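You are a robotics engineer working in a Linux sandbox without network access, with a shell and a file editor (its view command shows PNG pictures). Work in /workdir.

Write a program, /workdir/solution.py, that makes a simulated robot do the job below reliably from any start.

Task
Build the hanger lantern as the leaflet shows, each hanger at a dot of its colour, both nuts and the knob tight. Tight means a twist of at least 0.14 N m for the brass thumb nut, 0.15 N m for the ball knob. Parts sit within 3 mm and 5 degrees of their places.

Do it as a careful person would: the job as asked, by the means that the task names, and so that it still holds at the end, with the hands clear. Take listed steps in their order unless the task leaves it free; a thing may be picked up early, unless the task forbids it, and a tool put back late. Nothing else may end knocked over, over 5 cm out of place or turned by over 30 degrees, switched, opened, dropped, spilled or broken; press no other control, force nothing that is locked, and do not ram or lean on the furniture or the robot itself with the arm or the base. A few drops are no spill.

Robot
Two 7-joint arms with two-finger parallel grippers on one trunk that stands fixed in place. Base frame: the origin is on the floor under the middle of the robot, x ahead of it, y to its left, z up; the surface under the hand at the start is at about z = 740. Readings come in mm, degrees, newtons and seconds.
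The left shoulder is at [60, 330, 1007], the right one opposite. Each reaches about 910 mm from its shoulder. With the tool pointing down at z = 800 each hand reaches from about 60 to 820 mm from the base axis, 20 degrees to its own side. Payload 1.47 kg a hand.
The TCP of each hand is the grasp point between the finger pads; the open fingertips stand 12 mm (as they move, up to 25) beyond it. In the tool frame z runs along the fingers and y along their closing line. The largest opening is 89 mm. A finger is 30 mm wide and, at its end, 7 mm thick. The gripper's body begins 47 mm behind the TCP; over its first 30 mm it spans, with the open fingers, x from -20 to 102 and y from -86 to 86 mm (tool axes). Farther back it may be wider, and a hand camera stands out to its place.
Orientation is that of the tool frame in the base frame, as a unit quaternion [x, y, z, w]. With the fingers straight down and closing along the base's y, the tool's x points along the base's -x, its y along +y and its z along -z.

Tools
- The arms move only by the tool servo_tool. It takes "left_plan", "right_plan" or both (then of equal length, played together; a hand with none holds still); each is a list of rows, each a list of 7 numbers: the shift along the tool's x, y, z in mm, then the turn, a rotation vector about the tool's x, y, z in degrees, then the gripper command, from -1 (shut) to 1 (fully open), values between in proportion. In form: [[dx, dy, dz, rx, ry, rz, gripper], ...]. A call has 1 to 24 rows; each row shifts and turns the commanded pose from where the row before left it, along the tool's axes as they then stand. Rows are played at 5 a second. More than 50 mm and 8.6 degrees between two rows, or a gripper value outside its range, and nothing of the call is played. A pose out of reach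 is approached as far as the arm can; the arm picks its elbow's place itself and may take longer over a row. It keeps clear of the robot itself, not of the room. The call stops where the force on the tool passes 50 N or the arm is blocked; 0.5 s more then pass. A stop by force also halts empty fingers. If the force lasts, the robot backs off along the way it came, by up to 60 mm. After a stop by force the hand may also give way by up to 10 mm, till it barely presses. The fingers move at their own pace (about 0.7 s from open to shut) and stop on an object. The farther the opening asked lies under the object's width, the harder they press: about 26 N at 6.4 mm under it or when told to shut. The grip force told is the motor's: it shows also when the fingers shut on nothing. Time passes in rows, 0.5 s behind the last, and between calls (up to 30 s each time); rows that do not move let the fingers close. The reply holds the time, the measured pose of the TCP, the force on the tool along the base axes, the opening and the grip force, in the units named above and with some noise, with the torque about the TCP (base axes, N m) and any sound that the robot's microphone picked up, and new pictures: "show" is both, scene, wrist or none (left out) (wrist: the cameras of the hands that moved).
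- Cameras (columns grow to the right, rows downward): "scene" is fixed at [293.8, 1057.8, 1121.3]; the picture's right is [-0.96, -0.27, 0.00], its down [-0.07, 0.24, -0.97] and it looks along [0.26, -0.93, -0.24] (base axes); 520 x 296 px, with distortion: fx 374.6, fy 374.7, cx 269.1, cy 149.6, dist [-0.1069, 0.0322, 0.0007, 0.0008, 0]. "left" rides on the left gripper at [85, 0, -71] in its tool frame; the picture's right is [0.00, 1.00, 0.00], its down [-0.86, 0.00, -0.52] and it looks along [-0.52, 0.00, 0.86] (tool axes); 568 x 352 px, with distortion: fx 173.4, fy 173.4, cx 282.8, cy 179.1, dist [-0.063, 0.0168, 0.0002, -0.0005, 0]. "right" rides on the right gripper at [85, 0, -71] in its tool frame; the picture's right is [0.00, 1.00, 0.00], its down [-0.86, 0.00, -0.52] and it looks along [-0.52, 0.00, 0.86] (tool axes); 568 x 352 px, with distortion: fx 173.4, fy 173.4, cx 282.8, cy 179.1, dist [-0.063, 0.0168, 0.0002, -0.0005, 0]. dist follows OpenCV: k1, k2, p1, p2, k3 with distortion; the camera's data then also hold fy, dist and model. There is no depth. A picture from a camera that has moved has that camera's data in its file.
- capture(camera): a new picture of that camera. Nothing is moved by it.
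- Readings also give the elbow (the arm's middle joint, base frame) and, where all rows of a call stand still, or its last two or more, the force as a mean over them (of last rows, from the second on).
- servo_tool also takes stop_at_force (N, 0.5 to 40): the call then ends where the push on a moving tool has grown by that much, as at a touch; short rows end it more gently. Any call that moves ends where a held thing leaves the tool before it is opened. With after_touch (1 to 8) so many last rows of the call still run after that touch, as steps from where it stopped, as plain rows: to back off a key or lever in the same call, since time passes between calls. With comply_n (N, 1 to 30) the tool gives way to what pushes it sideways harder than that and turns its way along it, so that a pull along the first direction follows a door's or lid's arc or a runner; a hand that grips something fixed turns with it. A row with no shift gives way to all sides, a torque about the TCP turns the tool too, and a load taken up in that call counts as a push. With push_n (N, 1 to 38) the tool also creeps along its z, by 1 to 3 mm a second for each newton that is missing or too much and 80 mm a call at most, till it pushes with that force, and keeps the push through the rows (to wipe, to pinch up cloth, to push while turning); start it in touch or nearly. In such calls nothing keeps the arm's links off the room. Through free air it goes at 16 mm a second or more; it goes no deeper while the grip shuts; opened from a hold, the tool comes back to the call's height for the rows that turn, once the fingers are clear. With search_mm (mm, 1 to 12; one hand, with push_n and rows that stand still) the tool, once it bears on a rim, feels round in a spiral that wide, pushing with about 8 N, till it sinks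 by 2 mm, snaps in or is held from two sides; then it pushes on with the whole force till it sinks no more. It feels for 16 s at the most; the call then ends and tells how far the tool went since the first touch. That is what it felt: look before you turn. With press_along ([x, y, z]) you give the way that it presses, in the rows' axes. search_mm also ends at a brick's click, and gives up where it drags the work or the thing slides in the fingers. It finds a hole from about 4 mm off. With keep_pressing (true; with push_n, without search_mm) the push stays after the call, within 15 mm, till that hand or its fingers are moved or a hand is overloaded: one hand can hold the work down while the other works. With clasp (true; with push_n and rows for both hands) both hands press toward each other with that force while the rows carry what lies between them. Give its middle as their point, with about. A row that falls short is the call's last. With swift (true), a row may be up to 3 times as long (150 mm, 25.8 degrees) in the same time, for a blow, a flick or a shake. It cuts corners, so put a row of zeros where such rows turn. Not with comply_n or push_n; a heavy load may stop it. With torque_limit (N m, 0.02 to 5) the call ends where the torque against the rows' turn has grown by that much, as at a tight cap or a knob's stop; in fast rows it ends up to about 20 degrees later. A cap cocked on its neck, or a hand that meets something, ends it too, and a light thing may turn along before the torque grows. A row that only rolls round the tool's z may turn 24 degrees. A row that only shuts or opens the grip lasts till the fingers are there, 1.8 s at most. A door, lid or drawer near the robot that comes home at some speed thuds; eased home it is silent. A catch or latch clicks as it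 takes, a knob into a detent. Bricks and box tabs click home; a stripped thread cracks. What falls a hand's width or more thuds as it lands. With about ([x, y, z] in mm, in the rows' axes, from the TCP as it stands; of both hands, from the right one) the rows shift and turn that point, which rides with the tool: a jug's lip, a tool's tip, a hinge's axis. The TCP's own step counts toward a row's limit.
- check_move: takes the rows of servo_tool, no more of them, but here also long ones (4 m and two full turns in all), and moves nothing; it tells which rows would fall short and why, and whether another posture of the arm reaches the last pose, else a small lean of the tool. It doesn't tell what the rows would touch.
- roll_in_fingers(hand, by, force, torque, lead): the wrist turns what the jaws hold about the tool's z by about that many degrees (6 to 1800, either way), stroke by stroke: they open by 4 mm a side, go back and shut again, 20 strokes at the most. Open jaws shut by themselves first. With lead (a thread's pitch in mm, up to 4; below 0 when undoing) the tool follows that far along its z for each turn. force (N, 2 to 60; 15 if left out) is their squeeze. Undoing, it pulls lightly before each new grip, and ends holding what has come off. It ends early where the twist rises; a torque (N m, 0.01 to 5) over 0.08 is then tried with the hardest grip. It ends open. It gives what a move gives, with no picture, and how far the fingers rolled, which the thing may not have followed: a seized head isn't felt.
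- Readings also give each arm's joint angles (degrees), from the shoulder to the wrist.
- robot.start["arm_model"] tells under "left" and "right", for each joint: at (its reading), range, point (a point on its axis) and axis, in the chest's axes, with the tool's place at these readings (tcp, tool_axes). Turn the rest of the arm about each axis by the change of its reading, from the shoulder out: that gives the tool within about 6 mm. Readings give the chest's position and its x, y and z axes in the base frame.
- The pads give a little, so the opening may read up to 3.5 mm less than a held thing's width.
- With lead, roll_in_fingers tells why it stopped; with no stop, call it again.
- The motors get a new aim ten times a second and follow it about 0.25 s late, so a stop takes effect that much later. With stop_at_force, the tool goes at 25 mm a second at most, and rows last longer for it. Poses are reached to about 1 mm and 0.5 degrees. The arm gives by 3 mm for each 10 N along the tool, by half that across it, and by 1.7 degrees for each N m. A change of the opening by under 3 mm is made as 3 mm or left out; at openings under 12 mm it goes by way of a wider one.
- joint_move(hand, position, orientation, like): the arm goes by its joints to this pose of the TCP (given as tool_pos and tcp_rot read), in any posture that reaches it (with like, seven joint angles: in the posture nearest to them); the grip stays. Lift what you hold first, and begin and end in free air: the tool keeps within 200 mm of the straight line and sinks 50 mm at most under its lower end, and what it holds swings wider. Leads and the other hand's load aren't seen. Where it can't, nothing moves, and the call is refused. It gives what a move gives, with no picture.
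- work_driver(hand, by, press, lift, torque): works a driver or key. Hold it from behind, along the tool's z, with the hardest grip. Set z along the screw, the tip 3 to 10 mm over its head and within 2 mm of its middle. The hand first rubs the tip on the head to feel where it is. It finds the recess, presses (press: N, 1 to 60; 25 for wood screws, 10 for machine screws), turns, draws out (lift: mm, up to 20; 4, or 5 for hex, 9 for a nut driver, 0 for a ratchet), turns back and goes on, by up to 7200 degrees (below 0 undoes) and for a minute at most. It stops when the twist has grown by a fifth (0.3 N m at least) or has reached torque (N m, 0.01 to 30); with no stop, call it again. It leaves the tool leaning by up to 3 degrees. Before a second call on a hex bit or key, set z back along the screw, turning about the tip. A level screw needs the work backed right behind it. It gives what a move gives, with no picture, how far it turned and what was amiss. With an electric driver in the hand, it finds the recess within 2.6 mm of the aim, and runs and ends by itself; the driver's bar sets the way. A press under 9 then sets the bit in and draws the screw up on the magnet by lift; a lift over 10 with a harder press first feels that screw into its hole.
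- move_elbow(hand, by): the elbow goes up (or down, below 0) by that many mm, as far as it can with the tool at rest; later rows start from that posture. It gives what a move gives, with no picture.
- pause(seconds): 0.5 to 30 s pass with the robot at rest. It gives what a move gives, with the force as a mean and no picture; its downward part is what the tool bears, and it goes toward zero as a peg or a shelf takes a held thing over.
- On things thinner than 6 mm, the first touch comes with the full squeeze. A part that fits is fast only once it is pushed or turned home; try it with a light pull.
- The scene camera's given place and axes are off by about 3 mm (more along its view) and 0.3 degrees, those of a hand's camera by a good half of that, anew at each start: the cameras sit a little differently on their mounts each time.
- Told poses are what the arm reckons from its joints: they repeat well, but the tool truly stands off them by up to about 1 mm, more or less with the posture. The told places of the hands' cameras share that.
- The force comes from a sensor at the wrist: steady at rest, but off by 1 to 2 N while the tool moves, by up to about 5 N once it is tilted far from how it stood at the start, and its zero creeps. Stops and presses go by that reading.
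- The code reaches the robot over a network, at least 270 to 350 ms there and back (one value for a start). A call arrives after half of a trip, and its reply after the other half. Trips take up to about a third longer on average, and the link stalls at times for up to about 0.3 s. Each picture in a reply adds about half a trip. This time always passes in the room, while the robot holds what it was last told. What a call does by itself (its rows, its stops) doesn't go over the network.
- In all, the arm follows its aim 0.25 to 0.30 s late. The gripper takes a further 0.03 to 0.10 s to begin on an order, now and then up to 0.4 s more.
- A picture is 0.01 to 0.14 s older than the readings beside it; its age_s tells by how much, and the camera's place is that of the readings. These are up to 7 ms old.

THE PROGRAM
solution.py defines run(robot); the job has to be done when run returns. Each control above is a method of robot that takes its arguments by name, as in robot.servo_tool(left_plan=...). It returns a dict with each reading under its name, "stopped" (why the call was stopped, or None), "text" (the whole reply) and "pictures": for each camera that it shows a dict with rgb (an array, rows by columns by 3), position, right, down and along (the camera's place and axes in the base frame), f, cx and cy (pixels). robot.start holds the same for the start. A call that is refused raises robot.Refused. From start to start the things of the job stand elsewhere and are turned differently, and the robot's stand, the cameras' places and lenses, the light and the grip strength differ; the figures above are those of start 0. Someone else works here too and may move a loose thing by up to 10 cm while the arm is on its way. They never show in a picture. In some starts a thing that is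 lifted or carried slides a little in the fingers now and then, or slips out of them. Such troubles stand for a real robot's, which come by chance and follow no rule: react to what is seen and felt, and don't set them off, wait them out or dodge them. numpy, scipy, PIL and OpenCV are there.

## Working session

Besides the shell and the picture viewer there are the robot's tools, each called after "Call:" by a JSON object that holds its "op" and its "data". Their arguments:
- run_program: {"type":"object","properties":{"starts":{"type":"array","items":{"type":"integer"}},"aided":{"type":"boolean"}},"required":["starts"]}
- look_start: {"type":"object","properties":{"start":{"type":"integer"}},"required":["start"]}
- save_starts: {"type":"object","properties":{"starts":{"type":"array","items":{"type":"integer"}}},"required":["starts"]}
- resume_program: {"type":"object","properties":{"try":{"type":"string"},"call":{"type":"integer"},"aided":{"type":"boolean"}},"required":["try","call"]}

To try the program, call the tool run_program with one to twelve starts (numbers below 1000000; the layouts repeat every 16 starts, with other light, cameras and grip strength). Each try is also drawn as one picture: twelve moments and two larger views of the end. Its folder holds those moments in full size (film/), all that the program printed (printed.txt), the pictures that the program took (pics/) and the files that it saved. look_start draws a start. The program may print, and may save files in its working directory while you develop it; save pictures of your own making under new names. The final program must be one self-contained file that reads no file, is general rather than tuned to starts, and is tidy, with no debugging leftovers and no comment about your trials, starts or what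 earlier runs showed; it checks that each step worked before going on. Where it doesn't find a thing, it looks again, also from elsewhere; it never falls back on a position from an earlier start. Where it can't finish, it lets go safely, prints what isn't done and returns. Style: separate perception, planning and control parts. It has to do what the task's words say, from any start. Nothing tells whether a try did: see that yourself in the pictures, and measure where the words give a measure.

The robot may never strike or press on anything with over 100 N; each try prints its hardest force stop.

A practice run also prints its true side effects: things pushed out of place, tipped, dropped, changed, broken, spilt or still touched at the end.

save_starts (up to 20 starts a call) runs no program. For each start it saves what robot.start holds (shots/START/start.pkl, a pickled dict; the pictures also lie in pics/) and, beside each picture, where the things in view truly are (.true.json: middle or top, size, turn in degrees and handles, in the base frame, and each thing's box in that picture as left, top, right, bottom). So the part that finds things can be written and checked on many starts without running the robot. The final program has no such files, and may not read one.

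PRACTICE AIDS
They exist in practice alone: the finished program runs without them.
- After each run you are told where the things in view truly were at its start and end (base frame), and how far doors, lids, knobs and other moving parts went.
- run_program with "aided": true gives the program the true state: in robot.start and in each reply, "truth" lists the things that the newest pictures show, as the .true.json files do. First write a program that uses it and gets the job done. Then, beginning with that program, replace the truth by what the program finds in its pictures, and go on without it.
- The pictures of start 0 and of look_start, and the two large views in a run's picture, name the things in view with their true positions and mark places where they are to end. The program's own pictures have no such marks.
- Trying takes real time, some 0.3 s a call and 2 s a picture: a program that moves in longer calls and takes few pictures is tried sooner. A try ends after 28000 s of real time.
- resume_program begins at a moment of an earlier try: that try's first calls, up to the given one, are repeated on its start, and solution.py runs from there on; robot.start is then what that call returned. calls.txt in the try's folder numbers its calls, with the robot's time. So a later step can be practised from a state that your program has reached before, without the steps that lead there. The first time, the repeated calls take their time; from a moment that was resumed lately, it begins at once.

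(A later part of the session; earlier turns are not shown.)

```bash
cd /workdir && cat src/30_vision.py src/32_find.py src/34_track.py src/40_kin.py src/42_bench.py
```

```text
# ======================================================================================================
# Perception
# ======================================================================================================

@dataclass(frozen=True, eq=False)
class Lens:
    """How a camera truly sits against its told place."""

    seat: Pose = upright(0 * Z)


def camera_pose(picture):
    left, _, right = np.linalg.svd(np.array([picture[axis] for axis in ("right", "down", "along")], float).T)
    return Pose(np.array(picture["position"], float), left @ right)


def sample(image, pixels):
    pixels = pixels.astype(np.float32)
    return cv2.remap(image, pixels[..., 0], pixels[..., 1], cv2.INTER_LINEAR)


class View:
    """A hand camera's picture, with the tool's pose and the fingers' opening at that moment."""

    def __init__(self, picture, lens, mount, gap):
        self.picture, self.lens, self.gap = picture, lens, gap
        self.told = camera_pose(picture)
        self.tool = self.told @ mount.inv
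        self.rgb = np.asarray(picture["rgb"], np.float32)[..., :3]
        self.light = 255 * (self.rgb / 255) ** 2.2
        self.grain = self._grain()
        self.free = self._free()

    @property
    def pose(self):
        return self.told @ self.lens.seat

    def through(self, lens):
        view = copy.copy(self)
        view.lens = lens
        return view

    def project(self, points):
        local = self.pose.inv @ points
        x, y = np.moveaxis(np.clip(local[..., :2] / np.maximum(local[..., 2:], 1e-3), -3, 3), -1, 0)
        k1, k2, p1, p2, k3 = self.picture["dist"]
        r2 = x * x + y * y
        gain = 1 + r2 * (k1 + r2 * (k2 + r2 * k3))
        u = x * gain + 2 * p1 * x * y + p2 * (r2 + 2 * x * x)
        v = y * gain + 2 * p2 * x * y + p1 * (r2 + 2 * y * y)
        return np.stack([self.picture["f"] * u + self.picture["cx"], self.picture["fy"] * v + self.picture["cy"]], -1)

    def _grain(self):
        """The direction of the edge at each pixel, as a doubled angle, with a length of 1 where it is sharp."""
        level = cv2.GaussianBlur(200 * np.log(self.rgb + 40), (0, 0), 0.6)
        du, dv = (cv2.Scharr(level, cv2.CV_32F, *order, scale=1 / 32) for order in ((1, 0), (0, 1)))
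        uu, vv, uv = (du * du).sum(-1), (dv * dv).sum(-1), (du * dv).sum(-1)
        angle = np.arctan2(2 * uv, uu - vv) / 2
        pixels, aside = np.dstack(np.indices(uu.shape)[::-1]), 2.5 * np.dstack([np.cos(angle), np.sin(angle)])
        shading = np.minimum(sample(uu + vv, pixels + aside), sample(uu + vv, pixels - aside))
        return np.dstack([uu - vv, 2 * uv]) / (uu + vv + 4 * shading + 7.0 ** 2)[..., None]

    def _free(self):
        """1 where the picture shows more than the gripper and its own border."""
        free = np.zeros(self.rgb.shape[:2], np.float32)
        free[4:-4, 4:-4] = 1
        for solid in gripper(self.gap)[:9]:
            points = self.tool @ solid.skin(20)
            points = points[(self.pose.inv @ points)[:, 2] > 15]
            cv2.fillConvexPoly(free, cv2.convexHull(self.project(points).round().astype(np.int32)), 0)
        return free

    def unhidden(self, marks, others):
        solids = [solid.at(self.tool) for solid in gripper(self.gap)[:9]]
        inside = np.abs(self.project(marks[:, 0]) / self.rgb.shape[1::-1] - 0.5).max(-1) < 0.485
        return inside & ~hidden(self.pose.p, marks[:, 0], solids, 1.2) & ~hidden(self.pose.p, marks[:, 0], others, 0.3)

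    def across(self, points, directions):
        """Where edge marks fall in the picture, and the unit vectors across them."""
        pixels = self.project(points)
        return pixels, unit(self.project(points + 0.1 * directions) - pixels)[..., ::-1] * [1, -1]

    def agreement(self, pixels, normals, grain):
        doubled = np.stack([normals[..., 0] ** 2 - normals[..., 1] ** 2, 2 * normals.prod(-1)], -1)
        return (sample(grain, pixels) * doubled).sum(-1)

    def snap(self, marks, reach):
        """The picture's edge nearest to each mark: its pixel, the direction across it, and how clear it is."""
        pixels, normals = self.across(marks[:, 0], marks[:, 1])
        steps = np.arange(-reach - 2, reach + 2.1, 0.25)
        line = pixels[:, None] + steps[:, None] * normals[:, None]
        profile = np.mean([sample(self.light, line + shift * normals[:, None, ::-1] * [1, -1])
                           for shift in (-0.7, 0, 0.7)], 0)
        slope = 4 * np.linalg.norm(gaussian_filter1d(profile, 2.4, axis=1, order=1), axis=-1)
        slope /= 2.2 * (profile.mean((1, 2))[:, None] / 255 + 0.01) ** 0.545
        peaks = np.sqrt(slope) * np.exp(-0.5 * (steps / reach) ** 2) * (np.abs(steps) <= reach)
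        peaks *= (slope >= np.roll(slope, 1, 1)) & (slope >= np.roll(slope, -1, 1))
        rows, best = np.arange(len(marks)), np.clip(peaks.argmax(1), 1, len(steps) - 2)
        before, top, after = (slope[rows, best + i] for i in (-1, 0, 1))
        offsets = steps[best] + 0.25 * np.clip((before - after) / (2 * (before - 2 * top + after) - 1e-9), -1, 1)
        found = pixels + offsets[:, None] * normals
        aligned = self.agreement(found[None], normals[None], self.grain)[0] > 0.1
        return found, normals, (peaks[rows, best] > 0) * aligned * np.clip((top - 2.5) / 8, 0, 1)

    def colours(self, points):
        if not len(points):
            return np.zeros((0, 3))
        pixels = self.project(points)[None]
        return sample(self.rgb, pixels)[0][sample(self.free, pixels)[0] > 0.99]


def visible(view, shape, pose, others=()):
    """The shape's edge marks, in its own frame, that the view can show."""
    marks = shape.outline(pose.inv @ view.pose.p)
    return marks if others is None else marks[view.unhidden(carried(marks, pose), others)]


def nudged(pose, change):
    """The pose shifted by the first three numbers and turned about its origin by the next three."""
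    return Pose(pose.p + change[:3], rot(change[3:6], 1) @ pose.R)


def adjust(scene, doubt, reaches):
    """The numbers, each near zero within its doubt, that lay scene(numbers) best on the pictures' edges.

    A scene is a list of (view, shape, pose, solids in the way); None for the last leaves out the gripper too.
    """
    doubt = np.asarray(doubt, float)
    scaled = np.zeros(len(doubt))
    for reach in reaches:
        matches = []
        for view, shape, pose, others in scene(scaled * doubt):
            marks = visible(view, shape, pose, others)
            matches.append((marks[:, 0], *view.snap(carried(marks, pose), reach)) if len(marks) else None)

        def misfit(trial):
            off = np.concatenate([np.zeros(0)] + [
                ((view.project(pose @ match[0]) - match[1]) * match[2]).sum(-1) * np.sqrt(match[3])
                for (view, _, pose, _), match in zip(scene(trial * doubt), matches) if match])
            soft = 0.2 * reach
            return np.r_[np.sign(off) * soft * np.sqrt(np.log1p((off / soft) ** 2)) / 0.4, trial]

        scaled = least_squares(misfit, scaled, max_nfev=12).x
    return scaled * doubt


def fit(views, shape, guess, doubt, others=(), reaches=(4, 3, 2, 1.5)):
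    """The pose near the guess at which the shape lies on the pictures' edges."""
    return nudged(guess, adjust(lambda change: [(view, shape, nudged(guess, change), others) for view in views],
                                doubt, reaches))


def support(views, shape, pose, others=()):
    """How much of the shape's outline the pictures show at this pose, from about 0 to 1."""
    total, count = 0.0, 12
    for view in views:
        marks = carried(visible(view, shape, pose, others), pose)
        if len(marks):
            total += view.agreement(*view.across(marks[None, :, 0], marks[None, :, 1]), view.grain).sum()
            count += len(marks)
    return total / count


def scan(views, shape, pose, span, step, blur, tile=24):
    """The places round the pose, on its level and best first, where the pictures show the shape's outline."""
    count = tile * np.ceil(2 * np.broadcast_to(span, 2) / (tile * step)).astype(int)
    shifts = step * np.stack(np.meshgrid(*[np.arange(n) - (n - 1) / 2 for n in count], [0], indexing="ij"), -1)[:, :, 0]
    total, weight = np.zeros((2, *count))
    for view in views:
        grain = cv2.GaussianBlur(view.grain, (0, 0), blur) * view.free[..., None]
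        for i, j in np.ndindex(*count // tile):
            part = np.s_[i * tile:(i + 1) * tile, j * tile:(j + 1) * tile]
            middle = shifts[part].mean((0, 1))
            marks = carried(visible(view, shape, pose + middle, None), pose)
            marks = marks[np.unique(np.linspace(0, len(marks) - 1, 70).astype(int))]
            normals = view.across(marks[:, 0] + middle, marks[:, 1])[1]
            pixels = view.project(marks[:, 0] + shifts[part].reshape(-1, 1, 3))
            total[part] += view.agreement(pixels, normals, grain).mean(-1).reshape(tile, tile)
            weight[part] += sample(view.free, pixels).mean(-1).reshape(tile, tile)
    score = total / (weight + 0.4)
    peaks = np.argwhere((score == maximum_filter(score, int(16 / step))) & (score > 0.05))
    return sorted([(score[i, j], pose + shifts[i, j]) for i, j in peaks], key=lambda peak: -peak[0])


def calibrate(views, base):
    """A camera's true seat, from views of the fingers and of the base. Also gives the base's pose."""
    openings = sorted({round(view.gap / 8) for view in views})
    fingers = {(side, opened): finger_shape(side, opened) for side in (-1, 1) for opened in (False, True)}

    def scene(numbers):
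        lens, place, things = Lens(nudged(upright(0 * Z), numbers)), nudged(base, numbers[6:12]), []
        for view, sag in zip(views, numbers[12 + len(openings):].reshape(-1, 3)):
            view = view.through(lens)
            inner = (view.gap / 2 + 0.45 if view.gap > 3 else -0.7) + numbers[12 + openings.index(round(view.gap / 8))]
            things.append((view, BASE, place + sag, ()))
            things += [(view, fingers[side, view.gap > 20], view.tool @ upright([0, side * inner, fingertip(view.gap)]),
                        None) for side in (-1, 1)]
        return things

    doubt = [1.7, 1.7, 2.5, 0.2, 0.2, 0.2, 4, 4, 4, 0.05, 0.05, 2] + [0.2] * len(openings) + [0.5] * 3 * len(views)
    numbers = adjust(scene, doubt, (6, 4, 3, 2, 1.5))
    return Lens(nudged(upright(0 * Z), numbers)), nudged(base, numbers[6:12])


LIKELY, CERTAIN = 0.3, 0.45
PAINTS = {"wood": ((0.17, -0.29), (0.25, -0.35), (0.33, -0.6), (0.25, -0.22)), "pale": ((0.02, -0.08),),
          "yellow": ((0.0, -0.33), (0.04, -0.55), (0.15, -0.85), (0.3, -1.3)), "teal": ((-0.35, -0.04), (-1.2, 0.0))}


def paint_share(views, points, paint, others=()):
    """The share of the points that show the paint. Brass is yellow, or white where it glares."""
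    colours = np.concatenate([view.colours(points[~hidden(view.pose.p, points, others, 1)]) for view in views]) + 8
    tints = np.log(colours[:, [0, 2]] / colours[:, [1]])
    distances = [np.linalg.norm(tints[:, None] - samples, axis=-1).min(1) for samples in PAINTS.values()]
    names = np.array(list(PAINTS))[np.argmin(distances, 0)]
    shown = (names == "yellow") | (colours.min(1) > 235) if paint == "brass" else names == paint
    return shown.sum() / (len(shown) + 1)


def likeness(views, look, pose, others=()):
    """How surely the pictures show the part at this pose, from 0 to 1."""
    painted = paint_share(views, pose @ look.spots, look.paint, others)
    return support(views, look.shape, pose, others) * min(1.0, 2 * painted)


def settle(views, look, place, others=()):
    """The part's pose near a place on the board's level, in the way of resting that fits best."""
    guesses = [look.lies[0] + place]
    if len(look.lies) > 1:
        tries = [scan(views, look.shape, lie + place, 12, 1.5, 0.6, tile=16)[:1] for lie in look.lies]
        guesses = [pose for _, pose in tries[0] + sorted(sum(tries[1:], []), key=lambda peak: -peak[0])[:3]] or guesses
    poses = [fit(views, look.shape, guess, look.doubt, others) for guess in guesses]
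    best = max(poses, key=lambda pose: support(views, look.shape, pose, others))
    turned = [best @ upright(0 * Z, yaw) for yaw in (0, 45, 90, 135)]
    return max(turned, key=lambda pose: support(views, look.key, pose)) if look.key else best


def search(views, look, middle, span, count=1, others=()):
    """Up to so many poses of the part in an area round the middle, the surest first."""
    level = look.lies[0].p
    peaks = scan(views, look.sketch or look.shape, upright(middle + level), span, 3, 1.2)
    found = []
    for _, peak in peaks[:60]:
        heart = peak @ look.spots.mean(0)
        taken = [*others, *[solid.at(pose) for _, pose in found for solid in look.shape.solids]]
        if (all(solid.distance(heart) > 7 for solid in taken)
                and paint_share(views, peak @ look.spots, look.paint, others) > 0.3):
            pose = settle(views, look, peak.p - level, others)
            apart = all(solid.distance(pose @ look.spots.mean(0)) > 7 for solid in taken)
            found.append((apart * likeness(views, look, pose, others), pose))
        if len(found) > count + 2 or sum(score > CERTAIN for score, _ in found) >= count:
            break
    return sorted([pair for pair in found if pair[0] > LIKELY], key=lambda pair: -pair[0])[:count]


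def track_lantern(views, bench, held=(), turns=(0,)):
    """The lantern's pose and its disc's play, near what the bench has or turned from that by one of the turns."""
    parts = [(BASE, None, bench.things([BASE]))]
    parts += [(piece.kind.shape, piece.seat, bench.things([piece])) for piece in bench.fitted(DISCS, LIDS)]

    def scene(lantern, play):
        return [(view, shape, lantern @ play @ seat if seat else lantern, [*others, *held])
                for view in views for shape, seat, others in parts]

    def fitted(turn):
        def poses(numbers):
            return (nudged(upright(bench.lantern.p, bench.lantern.yaw + turn), numbers),
                    nudged(bench.play, np.insert(numbers[6:], 2, [0, 0, 0])))

        doubt = (1.5, 1.5, 0.8, 0.2, 0.2, 1.5, 0.3, 0.3, 0.3)
        return poses(adjust(lambda numbers: scene(*poses(numbers)), doubt, (5, 3, 2, 1.5)))

    return max(map(fitted, turns), key=lambda pair: sum(support([view], *rest) for view, *rest in scene(*pair)))


def track_hold(view, kind, hold, others):
    """The held part's pose in the tool frame. Between the pads it may slide down, and swing about the closing line."""
    pads = (fingertip(kind.width) - 10) * Z
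    down = unit(view.tool.R[2] * [-1, 0, -1])
    ways = np.array([np.cross(Y, down), Y, down]).T
    sag, sway = (0.25, 0.7) if kind.small else (1.0, 2.0)

    def fitted(slide, swing, doubt):
        def moved(numbers):
            swung = hold.turned(rot(numbers[3:6] + swing * Y, 1), pads) + ways @ (numbers[:3] + slide * Z)
            return swung @ upright(0 * Z, numbers[6])

        pose = moved(adjust(lambda numbers: [(view, kind.shape, view.tool @ moved(numbers), others)],
                            (*doubt, 0.3, sway, 0.3, 2), (4, 3, 2, 1.5)))
        return support([view], kind.shape, view.tool @ pose, others), pose

    firm = fitted(0, 0, (0.7, 0.15, sag))
    slid = max([fitted(slide, swing * sway, (0.3, 0.15, 2))
                for slide, swing in ((3, 0), (7, 0), (12, 0), (0, -2.5), (0, 2.5))], key=lambda pair: pair[0])
    return slid[1] if slid[0] > firm[0] + 0.08 else firm[1]


def dot_paints(views, base):
    """The paint of the dot at each of the base's stations. Yellow and teal take turns, and yellow is the redder."""
    dots = base @ [DOT_RADIUS * heading(station) + BASE_TOP * Z for station in STATIONS]
    colours = [np.concatenate([view.colours(dots[first::2]) for view in views]) + 8 for first in (0, 1)]
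    even, odd = (np.median(np.log(some[:, 0] / some[:, 2])) for some in colours)
    if not abs(even - odd) > 0.15:
        raise Trouble("the colours of the dots are not clear")
    return 4 * (["yellow", "teal"] if even > odd else ["teal", "yellow"])


# ======================================================================================================
# Planning
# ======================================================================================================

class Kinematics:
    """One arm's joints. All methods take any number of leading axes."""

    STRAIGHT, GIRTH = 23.0, 60.0
    SEEDS = np.array([[0, 10, 0, 100, *wrist] for wrist in
                      ((0, 60, 0), (-90, 60, 110), (90, 60, -110), (0, -50, 0), (60, -70, -40), (-60, -70, 40))], float)

    def __init__(self, start, side):
        model = start["arm_model"][side]
        chest = Pose(np.array(start["chest position"], float), np.array(start["chest axes"], float).T)
        self.zero = np.array(model["at"], float)
        self.limits = np.array(model["range"], float)
        self.points = chest @ model["point"]
        self.axes = unit(np.array(model["axis"]) @ chest.R.T)
        self.tool = chest @ Pose(np.array(model["tcp"], float), np.array(model["tool_axes"], float).T)
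        self.cross = np.cross(np.eye(3), self.axes[:, None])
        self.shoulder = self.points[0]

    def forward(self, q):
        """Tool position and axes, and a point on each joint's axis with its direction."""
        angles = np.radians(q - self.zero)[..., None, None]
        turns = np.eye(3) + np.sin(angles) * self.cross + (1 - np.cos(angles)) * (self.cross @ self.cross)
        turn, shift = np.broadcast_to(np.eye(3), q.shape[:-1] + (3, 3)), np.zeros(3)
        points, axes = [], []
        for joint in range(7):
            points.append(turn @ self.points[joint] + shift)
            axes.append(turn @ self.axes[joint])
            turn = turn @ turns[..., joint, :, :]
            shift = points[-1] - turn @ self.points[joint]
        return turn @ self.tool.p + shift, turn @ self.tool.R, np.stack(points, -2), np.stack(axes, -2)

    def pose(self, q):
        return Pose(*self.forward(np.asarray(q, float))[:2])

    def inverse(self, position, axes, seed, rounds=30):
        """Joint angles near the seed, with its upper-arm roll, and whether they reach the pose."""
        q = np.array(seed, float)
        for _ in range(rounds):
            at, facing, points, joints = self.forward(q)
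            twist = rotvec((axes @ facing.swapaxes(-1, -2)).reshape(-1, 3, 3)).reshape(at.shape)
            error = np.concatenate([position - at, 200 * np.radians(twist)], -1)
            jacobian = np.concatenate([np.cross(joints, at[..., None, :] - points), 200 * joints], -1)
            jacobian[..., 2, :] = 0
            normal = jacobian.swapaxes(-1, -2) @ jacobian + 9 * np.eye(6)
            step = np.degrees(jacobian @ np.linalg.solve(normal, error[..., None]))[..., 0]
            q += step * np.minimum(1, 25 / (np.abs(step).max(-1, keepdims=True) + 1e-9))
            q[..., 3] = np.maximum(q[..., 3], self.STRAIGHT + 1)
        q[..., [4, 6]] = wrap(q[..., [4, 6]])
        return q, np.linalg.norm(error, axis=-1) < 0.5

    def postures(self, position, axes):
        """Elbow-up joint angles for each of the wrist's ways of reaching the poses."""
        seeds = np.broadcast_to(self.SEEDS, position.shape[:-1] + self.SEEDS.shape).copy()
        wrist = position - 247 * axes[..., 2] - self.shoulder
        seeds[..., 0] = self.axes[0, 2] * np.degrees(np.arctan2(wrist[..., 1], wrist[..., 0]))[..., None]
        return self.inverse(position[..., None, :], axes[..., None, :, :], seeds)

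    def room(self, q):
        """How far the joints are from their ends, a stretched elbow and a straight wrist."""
        ends = np.minimum(q - self.limits[:, 0], self.limits[:, 1] - q).min(-1)
        return np.minimum.reduce([ends, q[..., 3] - self.STRAIGHT, np.abs(q[..., 5]) + 5])

    def links(self, q):
        """The middles of balls that cover the arm from the shoulder to the flange."""
        _, facing, points, axes = self.forward(q)
        shoulder, top, elbow, wrist, flange = (points[..., joint, :] for joint in (1, 2, 3, 4, 6))
        corner = wrist + axes[..., 4, :] * ((elbow - wrist) * axes[..., 4, :]).sum(-1, keepdims=True)
        forearm = [corner + share * (wrist - corner) for share in np.linspace(0, 1, 7)]
        return np.stack([(shoulder + top) / 2, top, elbow, elbow - 65 * axes[..., 3, :], *forearm,
                         flange - 55 * facing[..., 2]], -2)


@dataclass(eq=False)
class Piece:
    """One part. Once it is fitted it has a seat, which is a pose in the lantern's frame."""

    kind: Kind
    pose: Pose
    seat: Pose = None
    tight: bool = False

    @property
    def solids(self):
        return [solid.at(self.pose) for solid in self.kind.shape.solids]

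    @property
    def heart(self):
        return self.pose @ self.kind.look.spots.mean(0)

    def grips(self, tilt, ahead):
        """Pairs of its pose, with either end up if it lies on its side, and the tool's pose in that frame."""
        kind = self.kind
        if self.pose.tilt < 45:
            return [(self.pose, kind.grip(side, tilt, ahead)) for side in kind.sides]
        ends = [self.pose] + [self.pose @ Pose(kind.reversible * Z, rot(X, 180))] * bool(kind.reversible)
        middle = (kind.floor + 6) * Z
        return [(end, end.inv @ upright(end @ middle - middle, azimuth_of(end.R[:, 2])) @ kind.grip(side, way * tilt))
                for end in ends for side in (0, 180) for way in (1, -1)]


class Bench:
    """What is known of where things are."""

    def __init__(self, site):
        self.site = self.lantern = site
        self.play = upright(0 * Z)
        self.pieces, self.racks, self.parked, self.dots = [], [], {}, {}
        self.unseen = [box((-450, 350), (-600, 600), (0, 258))]

    def loose(self, *kinds):
        return [piece for piece in self.pieces if not piece.seat and piece.kind in kinds]

    def fitted(self, *kinds):
        return [piece for piece in self.pieces if piece.seat and piece.kind in kinds]

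    def place_of(self, kind, seat):
        """Where a seat is. What rides on the disc or leans in its slots shares the disc's play."""
        low, high, slot = self.lantern @ seat, self.lantern @ self.play @ seat, DISC_SEAT * Z
        if kind in HANGER_KINDS:
            return low.turned(rot(np.cross(Z, high @ slot - low @ slot) / DISC_SEAT, np.degrees(1)), low.p)
        return high if kind in (DISCS, LIDS, KNOBS) else low

    def free_seats(self, kind):
        taken = [piece.seat.p for piece in self.fitted(kind)]
        seats = [seat for seat in kind.seats if not any(np.allclose(seat.p, place) for place in taken)]
        return [seat for seat in seats if kind not in HANGER_KINDS or self.dots[seat] == kind.look.paint]

    def set_lantern(self, lantern, play):
        self.lantern, self.play = lantern, play
        for piece in self.pieces:
            if piece.seat:
                piece.pose = self.place_of(piece.kind, piece.seat)

    def built(self, but=()):
        fitted = [solid for piece in self.pieces if piece.seat and piece not in but for solid in piece.solids]
        return fitted + [solid.at(self.lantern) for solid in BASE.solids if BASE not in but]

    def around(self, but=()):
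        loose = [solid for piece in self.pieces if not piece.seat and piece not in but for solid in piece.solids]
        return loose + self.racks + [solid.at(self.site) for solid in JIG + RAILS]

    def things(self, but=()):
        return self.built(but) + self.around(but)

    def obstacles(self, arm, but=()):
        """All that is in an arm's way, with the other arm where it rests."""
        room = [solid.at(self.site) for solid in (TABLE, BOARD, LEAFLET, SHELVES, *self.unseen)]
        return self.things(but) + room + sum((body for other, body in self.parked.items() if other is not arm), [])
```

```bash
cd /workdir && cat src/50_plan.py src/60_hand.py
```

```text
def steps_between(start, goal, shift, turn):
    angle = np.linalg.norm(rotvec(start.R.T @ goal.R))
    return int(max(1, np.ceil(np.linalg.norm(goal.p - start.p) / shift), np.ceil(angle / turn)))


def nearest_on(poses, tool):
    """The pose on the lines from pose to pose that is nearest to the tool."""
    line = [start.toward(goal, share) for start, goal in zip(poses, poses[1:]) for share in np.linspace(0, 1, 11)]
    return min(line, key=lambda pose: np.linalg.norm(pose.p - tool.p) + np.linalg.norm(pose.R - tool.R) * 30)


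def backed(tool, distance):
    return tool - distance * tool.R[:, 2]


def stop_before(place, hold, stop):
    """The tool's pose with the held part so far behind, to the right of and over its place."""
    tool = place @ hold.inv
    right = unit(flat(tool.R[:, 1]))
    return tool + np.array([-np.cross(Z, right), right, place.R[:, 2]]).T @ stop


def swept(tool, angle, about, axis=Z):
    """The tool's poses as it turns about an axis."""
    return [tool.turned(rot(axis, share * angle), about) for share in (1 / 3, 2 / 3, 1)]


def carries(hanger, hold, gate):
    """Ways for a hanger just lifted from its rack: round the corner into the aisle beside it, and along to the gate."""
    place, middle = hanger.inv @ (gate @ hold).p, upright(37.5 * X)
    sense = np.sign(place[1])
    for side in (-1, 1):
        for straight, deep in ((25, 30), (35, 20), (45, 10)):
            start, end = upright(side * straight * X), upright(side * np.array([70, -sense * deep, 0]), -90 * sense)
            poses = [middle @ start.toward(end, share) @ middle.inv for share in (0, 1 / 3, 2 / 3, 1)]
            poses.append(poses[-1] + (place[1] - poses[-1].p[1] - 15 * sense) * Y)
            yield [hanger @ pose @ hold.inv for pose in (upright(0 * Z), *poses)]


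@dataclass(frozen=True, eq=False)
class Plan:
    """A way of the tool from pose to pose, what it is for, and the joint angles at its first pose."""

    way: list
    aim: object = None
    cost: float = 0.0
    q: np.ndarray = None


def first_plan(offers):
    """The first hand with a plan, and its best one, from pairs of a hand and its plans."""
    for hand, plans in offers:
        if plans and plans[0]:
            return hand, plans[0]
    raise Trouble("no arm reaches there clear of other things")


class Planner:
    """Chooses ways and postures for one arm that keep clear of what is on the bench."""

    JOINT_ROOM, WORK_GAP, TRANSIT_GAP, EASY = 3.0, 1.2, 15.0, 14.0

    def __init__(self, arm, bench):
        self.arm, self.bench = arm, bench
        inward = -10 * np.sign(arm.shoulder[1])
        rest = Pose(arm.shoulder + 330 * heading(inward) + 125 * Z, lean(inward, 10))
        self.home = arm.postures(rest.p, rest.R)[0][0]
        self.stay(self.home, FULLY_OPEN)

    def stay(self, q, opening):
        """Tells the bench that the arm stays in this posture while the other one works."""
        arm = self.arm
        links = [drum(arm.GIRTH, z - arm.GIRTH, z + arm.GIRTH, at=(x, y)) for x, y, z in arm.links(q)]
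        self.bench.parked[arm] = links + [solid.at(arm.pose(q)) for solid in gripper(opening)]

    def gaps(self, q, bodies, solids):
        """For each posture and solid, how near the arm or one of the bodies that ride on the tool comes."""
        places, axes = self.arm.forward(q)[:2]
        links = self.arm.links(q)
        middles = places[:, None] + np.array([body.pose.p for body in bodies]) @ axes.swapaxes(1, 2)
        sizes = np.array([np.linalg.norm(body.half) for body in bodies])
        skins = [body.skin(np.clip(body.half.max() / 4.2, 5, 12)) for body in bodies]
        gaps = np.empty((len(q), len(solids)))
        for gap, solid in zip(gaps.T, solids):
            gap[:] = np.minimum(solid.distance(links).min(1) - self.arm.GIRTH, 2 * self.TRANSIT_GAP)
            for skin, near in zip(skins, (solid.distance(middles) - sizes < self.TRANSIT_GAP).T):
                if near.any():
                    points = places[near, None] + skin @ axes[near].swapaxes(1, 2)
                    gap[near] = np.minimum(gap[near], solid.distance(points).min(1))
        return gaps

    def follow(self, ways):
        """Joint angles along the ways, in each posture that reaches; whose way each is; and each sample's leg."""
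        poses, legs = [[way[0] for way in ways]], [0]
        for leg in range(1, len(ways[0])):
            count = max(steps_between(way[leg - 1], way[leg], 14, 8) for way in ways)
            poses += [[way[leg - 1].toward(way[leg], (i + 1) / count) for way in ways] for i in range(count)]
            legs += [leg] * count
        places, axes = (np.array([[getattr(pose, part) for pose in row] for row in poses]) for part in "pR")
        q, reached = self.arm.postures(places[0], axes[0])
        track, whose = q[reached][None], np.nonzero(reached)[0]
        for place, facing in zip(places[1:], axes[1:]):
            if len(whose):
                q, reached = self.arm.inverse(place[whose], facing[whose], track[-1], rounds=6)
                track, whose = np.concatenate([track, q[None]])[:, reached], whose[reached]
        return track, whose, np.array(legs)

    def rank(self, plans, near, opening, but=(), load=(), laden=0, margin=WORK_GAP):
        """Those of the plans that the arm can follow clear of things, the easiest first.

        The load has to be clear as well, up to the pose that is numbered by laden.
        """
        track, whose, legs = self.follow([plan.way for plan in plans])
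        room = self.arm.room(track).min(0, initial=25)
        strain = 0.3 * (25 - room) + 0.015 * np.abs(track[0] - near).sum(-1) + 0.03 * np.abs(track[..., 4]).max(0)
        best = list({whose[i]: i for i in np.argsort(-strain) if room[i] > self.JOINT_ROOM}.values())
        if not best:
            return []
        solids = self.bench.obstacles(self.arm, but)
        gaps = np.hstack([self.gaps(part[:, best].reshape(-1, 7), bodies, solids).reshape(len(part), len(best), -1).min(0)
                          for part, bodies in ((track, gripper(opening)), (track[legs <= laden], load)) if bodies])
        costs = strain[best] + (np.maximum(9 - gaps, 0) ** 2).sum(-1) / 10
        return sorted([replace(plans[whose[i]], cost=plans[whose[i]].cost + cost, q=track[0, i])
                       for i, cost, gap in zip(best, costs, gaps.min(-1)) if gap >= margin], key=lambda plan: plan.cost)

    def route(self, start, goal, opening, load):
        """The postures to pass through by joint moves from the start to the goal."""
        bodies, solids = gripper(opening) + load, self.bench.obstacles(self.arm)
        nodes = np.array([start, goal, self.home, *self.withdrawn(start), *self.withdrawn(goal)])
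        ends, end_gaps = self.arm.forward(nodes[:2])[0], self.gaps(nodes[:2], bodies, solids).min(-1)
        effort = (np.abs(nodes[:, None] - nodes)[..., :6].max(-1) + 25) * (1 - np.eye(len(nodes)))

        def free(a, b):
            q = np.linspace(a, b, int(np.abs(b - a).max() / 1.2) + 2)
            places = self.arm.forward(q)[0]
            away = np.linalg.norm(places[:, None] - ends, axis=-1)
            needed = np.minimum(self.TRANSIT_GAP, (end_gaps - 1.5 + 0.2 * np.maximum(away - 30, 0)).min(-1))
            return all((self.gaps(q[part], bodies, solids).min(-1) >= needed[part]).all()
                       for part in (np.s_[::7], np.s_[:]))

        queue, done = [(0.0, 0.0, [0])], set()
        while queue:
            _, spent, path = heapq.heappop(queue)
            if path[-1] not in done and (len(path) == 1 or free(*nodes[path[-2:]])):
                if path[-1] == 1:
                    return [q for a, b in zip(nodes[path], nodes[path[1:]]) for q in self.split(a, b)]
                done.add(path[-1])
                for node, total in enumerate(spent + effort[path[-1]]):
                    heapq.heappush(queue, (total + effort[node, 1], total, path + [node]))
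        raise Trouble("there is no free way for the arm")

    def split(self, start, goal):
        """A joint move in pieces, none of which bows out or sags much."""
        places = self.arm.forward(np.linspace(start, goal, 15))[0]
        bow = np.linalg.norm(places - np.linspace(places[0], places[-1], 15), axis=-1).max()
        if bow < 140 and places[:, 2].min() > places[[0, -1], 2].min() - 30:
            return [goal]
        return self.split(start, (start + goal) / 2) + self.split((start + goal) / 2, goal)

    def withdrawn(self, q):
        """Postures like this one that are higher, nearer to the shoulder or farther from the lantern."""
        tool = self.arm.pose(q)
        inward, outward = unit(flat(self.arm.shoulder - tool.p)), unit(flat(tool.p - self.bench.lantern.p))
        places = np.array([tool.p + up * Z + back * inward + out * outward for up, back, out in (
            (40, 0, 0), (110, 0, 0), (10, 70, 0), (60, 70, 0), (130, 70, 0), (60, 170, 0), (200, 30, 0), (220, 160, 0),
            (320, 90, 0), (10, 0, 60), (120, 0, 80), (260, 40, 90))])
        found, reached = self.arm.inverse(places, tool.R[None], np.tile(q, (len(places), 1)))
        return found[reached & (self.arm.room(found) > self.JOINT_ROOM)]

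    def looks(self, point, rays, distance, near, opening, but=()):
        """Poses from which the camera sees the point along one of the rays, above the picture's middle."""
        plans = []
        for ray in rays:
            eye = point - distance * ray
            if not hidden(eye, point[None], self.bench.things(but), 3)[0]:
                plans += [Plan([Pose(eye, pointing(ray) @ rot(Z, roll) @ rot(X, -12)) @ MOUNT.inv], ray)
                          for roll in range(0, 360, 20)]
        return self.rank(plans, near, opening, margin=self.TRANSIT_GAP) if plans else []

    def picking(self, piece, seat):
        """A way to take the piece in a grip with which it can also be set in its seat, or None.

        Its aim is the piece's pose and the tool's pose in that frame.
        """
        kind, found = piece.kind, []
        for order, tilt in enumerate(kind.leans):
            for ahead in kind.aheads:
                plans = [Plan([backed(frame @ grip, kind.clear), frame @ grip, frame @ grip + LIFT * Z], (frame, grip))
                         for frame, grip in piece.grips(tilt, ahead)]
                for pick in self.rank(plans, self.home, kind.width + OPEN_BY, but=[piece])[:4]:
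                    frame, grip = pick.aim
                    for place in self.placing(piece, frame + LIFT * Z, grip.inv, seat, pick.q)[:1]:
                        found.append(replace(pick, cost=pick.cost + place.cost + 2 * order))
            if any(plan.cost < self.EASY + 4 * order for plan in found):
                break
        return min(found, key=lambda plan: plan.cost, default=None)

    def placing(self, piece, lifted, hold, seat, near):
        """Ways to bring the held piece to its seat and leave it there.

        Their aim is the seat, turned as it is to be met, the turn that starts a threaded piece, and the poses
        that lead a hanger from its rack to the lantern.
        """
        kind, plans = piece.kind, []
        for turn in kind.turns:
            turned = seat @ upright(0 * Z, turn)
            place = self.bench.place_of(kind, turned)
            way_in = [stop_before(place, hold, stop) for stop in kind.stops]
            landed = stop_before(place, hold, (0, 0, kind.rest))
            lead_ins = list(carries(lifted, hold, way_in[0])) if kind in HANGER_KINDS else [[]]
            for twist in (96, 40) if kind.torque else (0,):
                twisting = swept(landed, -twist, place.p)
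                way = [*way_in, landed, *twisting, backed(twisting[-1], kind.clear)]
                plans += [Plan(lead_in + way, (turned, twist, lead_in), 4.0 * (twist == 40)) for lead_in in lead_ins]
        load = [solid.at(hold) for solid in kind.shape.solids]
        opening = kind.width + kind.release - 2 * kind.shy
        return self.rank(plans, near, opening, but=[piece], load=load, laden=len(lead_ins[0]) + 1)

    def screwing(self, piece, tilt, angle, near):
        """Ways for clockwise strokes on a nut or knob, with the fingers where they are once it is home."""
        kind, plans = piece.kind, []
        for side in ALL_ROUND:
            tool = upright(piece.pose.p) @ kind.grip(side, tilt)
            plans.append(Plan([backed(tool, kind.clear - 10), tool, *swept(tool, -angle, piece.pose.p)], (side, tilt, angle)))
        return self.rank(plans, near, kind.width + kind.release, but=[piece])

    def turning(self, angle, tilt, near):
        """Ways to turn the lantern with open fingers that push on both nuts. The tool tilts away from the shoulder."""
        lantern, sense, plans = self.bench.lantern, np.sign(angle), []
        slope = rot(unit(np.cross(lantern.p - self.arm.shoulder, Z)), tilt)
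        tip = lantern @ ((DISC_SEAT + DISC_TOP + 3 + 0.85 * tilt) * Z)
        for side in (0, 180):
            axes = slope @ lean(lantern.yaw + side - sense * (SPANNER_TRAIL + SPANNER_SLACK), 0)
            tool = Pose(tip - fingertip(SPANNER_GAP) * axes[:, 2], axes)
            turning = swept(tool, angle + sense * SPANNER_SLACK, tip, slope @ Z)
            eased = swept(turning[-1], -sense * 6, tip, slope @ Z)[-1]
            plans.append(Plan([backed(tool, 36), tool, *turning, eased, backed(eased, 36)]))
        return self.rank(plans, near, SPANNER_GAP, but=[BASE, *self.bench.fitted(NUTS)])

    def pressing(self, near):
        """Ways to bring the shut fingers just over the base, between two sockets, to hold it down."""
        plans = []
        for side in range(0, 360, 45):
            for tilt in (45, 55, 65):
                axes = lean(side + 180, tilt)
                tip = 70 * heading(side) + (BASE_TOP + 7) * Z + PAD * axes[:, 0]
                tool = self.bench.lantern @ Pose(tip - fingertip(0) * axes[:, 2], axes)
                plans.append(Plan([backed(tool, 50), tool]))
        return self.rank(plans, near, 0.0)

    def steadying(self, near):
        """Ways to take one of the lantern's hangers by the neck, low and on this arm's side. Their aim is that hanger."""
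        found = []
        for hanger in self.bench.fitted(*HANGER_KINDS):
            if (hanger.pose.p - self.bench.lantern.p)[1] * np.sign(self.arm.shoulder[1]) > 15:
                tools = [hanger.pose @ Pose(NECK - fingertip(NECK_WIDTH) * lean(180, tilt)[:, 2], lean(180, tilt))
                         for tilt in (55, 70)]
                plans = [Plan([backed(tool, 55), tool], hanger) for tool in tools]
                found += self.rank(plans, near, NECK_WIDTH + OPEN_BY, but=[hanger])
        return sorted(found, key=lambda plan: plan.cost)


# ======================================================================================================
# Control
# ======================================================================================================

class Hand:
    """Moves one arm and its fingers. Its aim is the commanded pose, its pose the measured one."""

    ROWS, ROW_TURN, ROW_ROLL = 24, 8.4, 24.0

    def __init__(self, robot, side, bench):
        self.robot, self.side = robot, side
        self.planner = Planner(Kinematics(robot.start, side), bench)
        self.lens, self.piece, self.hold = Lens(), None, None
        self._read(robot.start)
        self.aim, self.opening = self.pose, self.gap

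    def _read(self, reply):
        place, facing, self.q, self.force, self.torque = (
            np.array(reply[f"{self.side}_{name}"], float)
            for name in ("tool_pos", "tcp_rot", "joint angles", "force", "torque"))
        self.pose, self.gap = Pose(place, Rotation.from_quat(facing).as_matrix()), reply[f"{self.side}_finger_gap"]

    def _check_grip(self):
        if self.piece and self.gap < self.piece.kind.width - 4:
            piece, self.piece = self.piece, None
            piece.pose = self.pose @ self.hold
            raise Slipped(piece)

    @property
    def posture(self):
        return self.planner.arm.inverse(self.pose.p, self.pose.R, self.q)[0]

    @property
    def load(self):
        return [solid.at(self.hold) for solid in self.piece.kind.shape.solids] if self.piece else []

    def look(self):
        view = View(self.robot.capture(camera=self.side)["pictures"][self.side], self.lens, MOUNT, self.gap)
        if np.linalg.norm(view.tool.p - self.aim.p) > 1.6:
            self.aim = view.tool
        return view

    def play(self, steps, force=None):
        """Passes through pairs of a pose and an opening. With a force, tells whether a touch ended it."""
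        for first in range(0, len(steps), self.ROWS):
            aims, rows = [self.aim], []
            for pose, self.opening in steps[first:first + self.ROWS]:
                step = aims[-1].inv @ pose
                shift, turn = step.p.round(1), rotvec(step.R).round(1)
                aims.append(aims[-1] @ Pose(shift, rot(turn, 1)))
                rows.append([*shift.tolist(), *turn.tolist(), float(2 * self.opening / FULLY_OPEN - 1)])
            reply = self.robot.servo_tool(**{f"{self.side}_plan": rows}, **{"stop_at_force": force} if force else {})
            self._read(reply)
            touched = bool(reply["stopped"]) and "row's line" in reply["text"]
            failed = not touched and (reply["stopped"] or "out of reach" in reply["text"])
            self.aim = self.pose if failed else nearest_on(aims, self.pose) if touched else aims[-1]
            self._check_grip()
            if failed:
                raise Trouble(f"the {self.side} arm did not get through ({reply['stopped'] or 'out of reach'})")
            if touched:
                return True
        return False

    def go(self, *poses, pace=30.0, force=None):
        """Moves in straight lines, at so many mm a row."""
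        steps = []
        for start, goal in zip((self.aim, *poses), poses):
            count = steps_between(start, goal, pace, self.ROW_TURN)
            steps += [(start.toward(goal, (i + 1) / count), self.opening) for i in range(count)]
        return self.play(steps, force)

    def creep(self, *poses):
        """Moves slowly, and backs off if it touches anything."""
        start = self.aim
        if self.go(*poses, pace=5, force=5):
            self.go(start, pace=10)
            raise Trouble(f"the {self.side} hand touched something on its way")

    def feel(self, pose):
        """Moves toward the pose till it touches lightly."""
        return self.go(pose, pace=2, force=3)

    def fingers(self, opening):
        if opening != self.opening:
            self.play([(self.aim, opening)])

    def travel(self, q):
        """Goes to a posture by joint moves, clear of what is on the bench."""
        if np.abs(q - self.q).max() > 3:
            for waypoint in self.planner.route(self.posture, q, self.gap, self.load):
                self._swing(waypoint)
        else:
            self.go(self.planner.arm.pose(q))

    def _swing(self, q, halvings=2):
        goal = self.planner.arm.pose(q)
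        try:
            reply = self.robot.joint_move(hand=self.side, position=goal.p.tolist(), like=q.tolist(),
                                          orientation=Rotation.from_matrix(goal.R).as_quat().tolist())
        except self.robot.Refused as refusal:
            if not halvings:
                raise Trouble(f"the {self.side} arm cannot get there ({refusal})") from refusal
            self._swing((self.q + q) / 2, halvings - 1)
            return self._swing(q, halvings - 1)
        self._read(reply)
        self.aim = self.pose if reply["stopped"] else goal
        self._check_grip()
        if reply["stopped"]:
            raise Trouble(f"the {self.side} arm did not get through ({reply['stopped']})")

    def screw_steps(self, start, angle, about, opening, lead=PITCH):
        """The steps of a clockwise turn about an upright axis, sinking by the lead for each full turn."""
        rolling = start.R[2, 2] < -0.9999
        count = int(np.ceil(abs(angle) / (self.ROW_ROLL if rolling else self.ROW_TURN)))
        angles = np.linspace(0, angle, count + 1)[1:]
        if rolling:
            return [(start @ upright(lead * part / 360 * Z, part), opening) for part in angles]
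        return [(start.turned(rot(Z, -part), about) - lead * part / 360 * Z, opening) for part in angles]

    def twist_about(self, point):
        """The torque with which an upright axis through the point resists a clockwise turn."""
        return float((self.torque + np.cross(self.pose.p - point, self.force) / 1000)[2])
```

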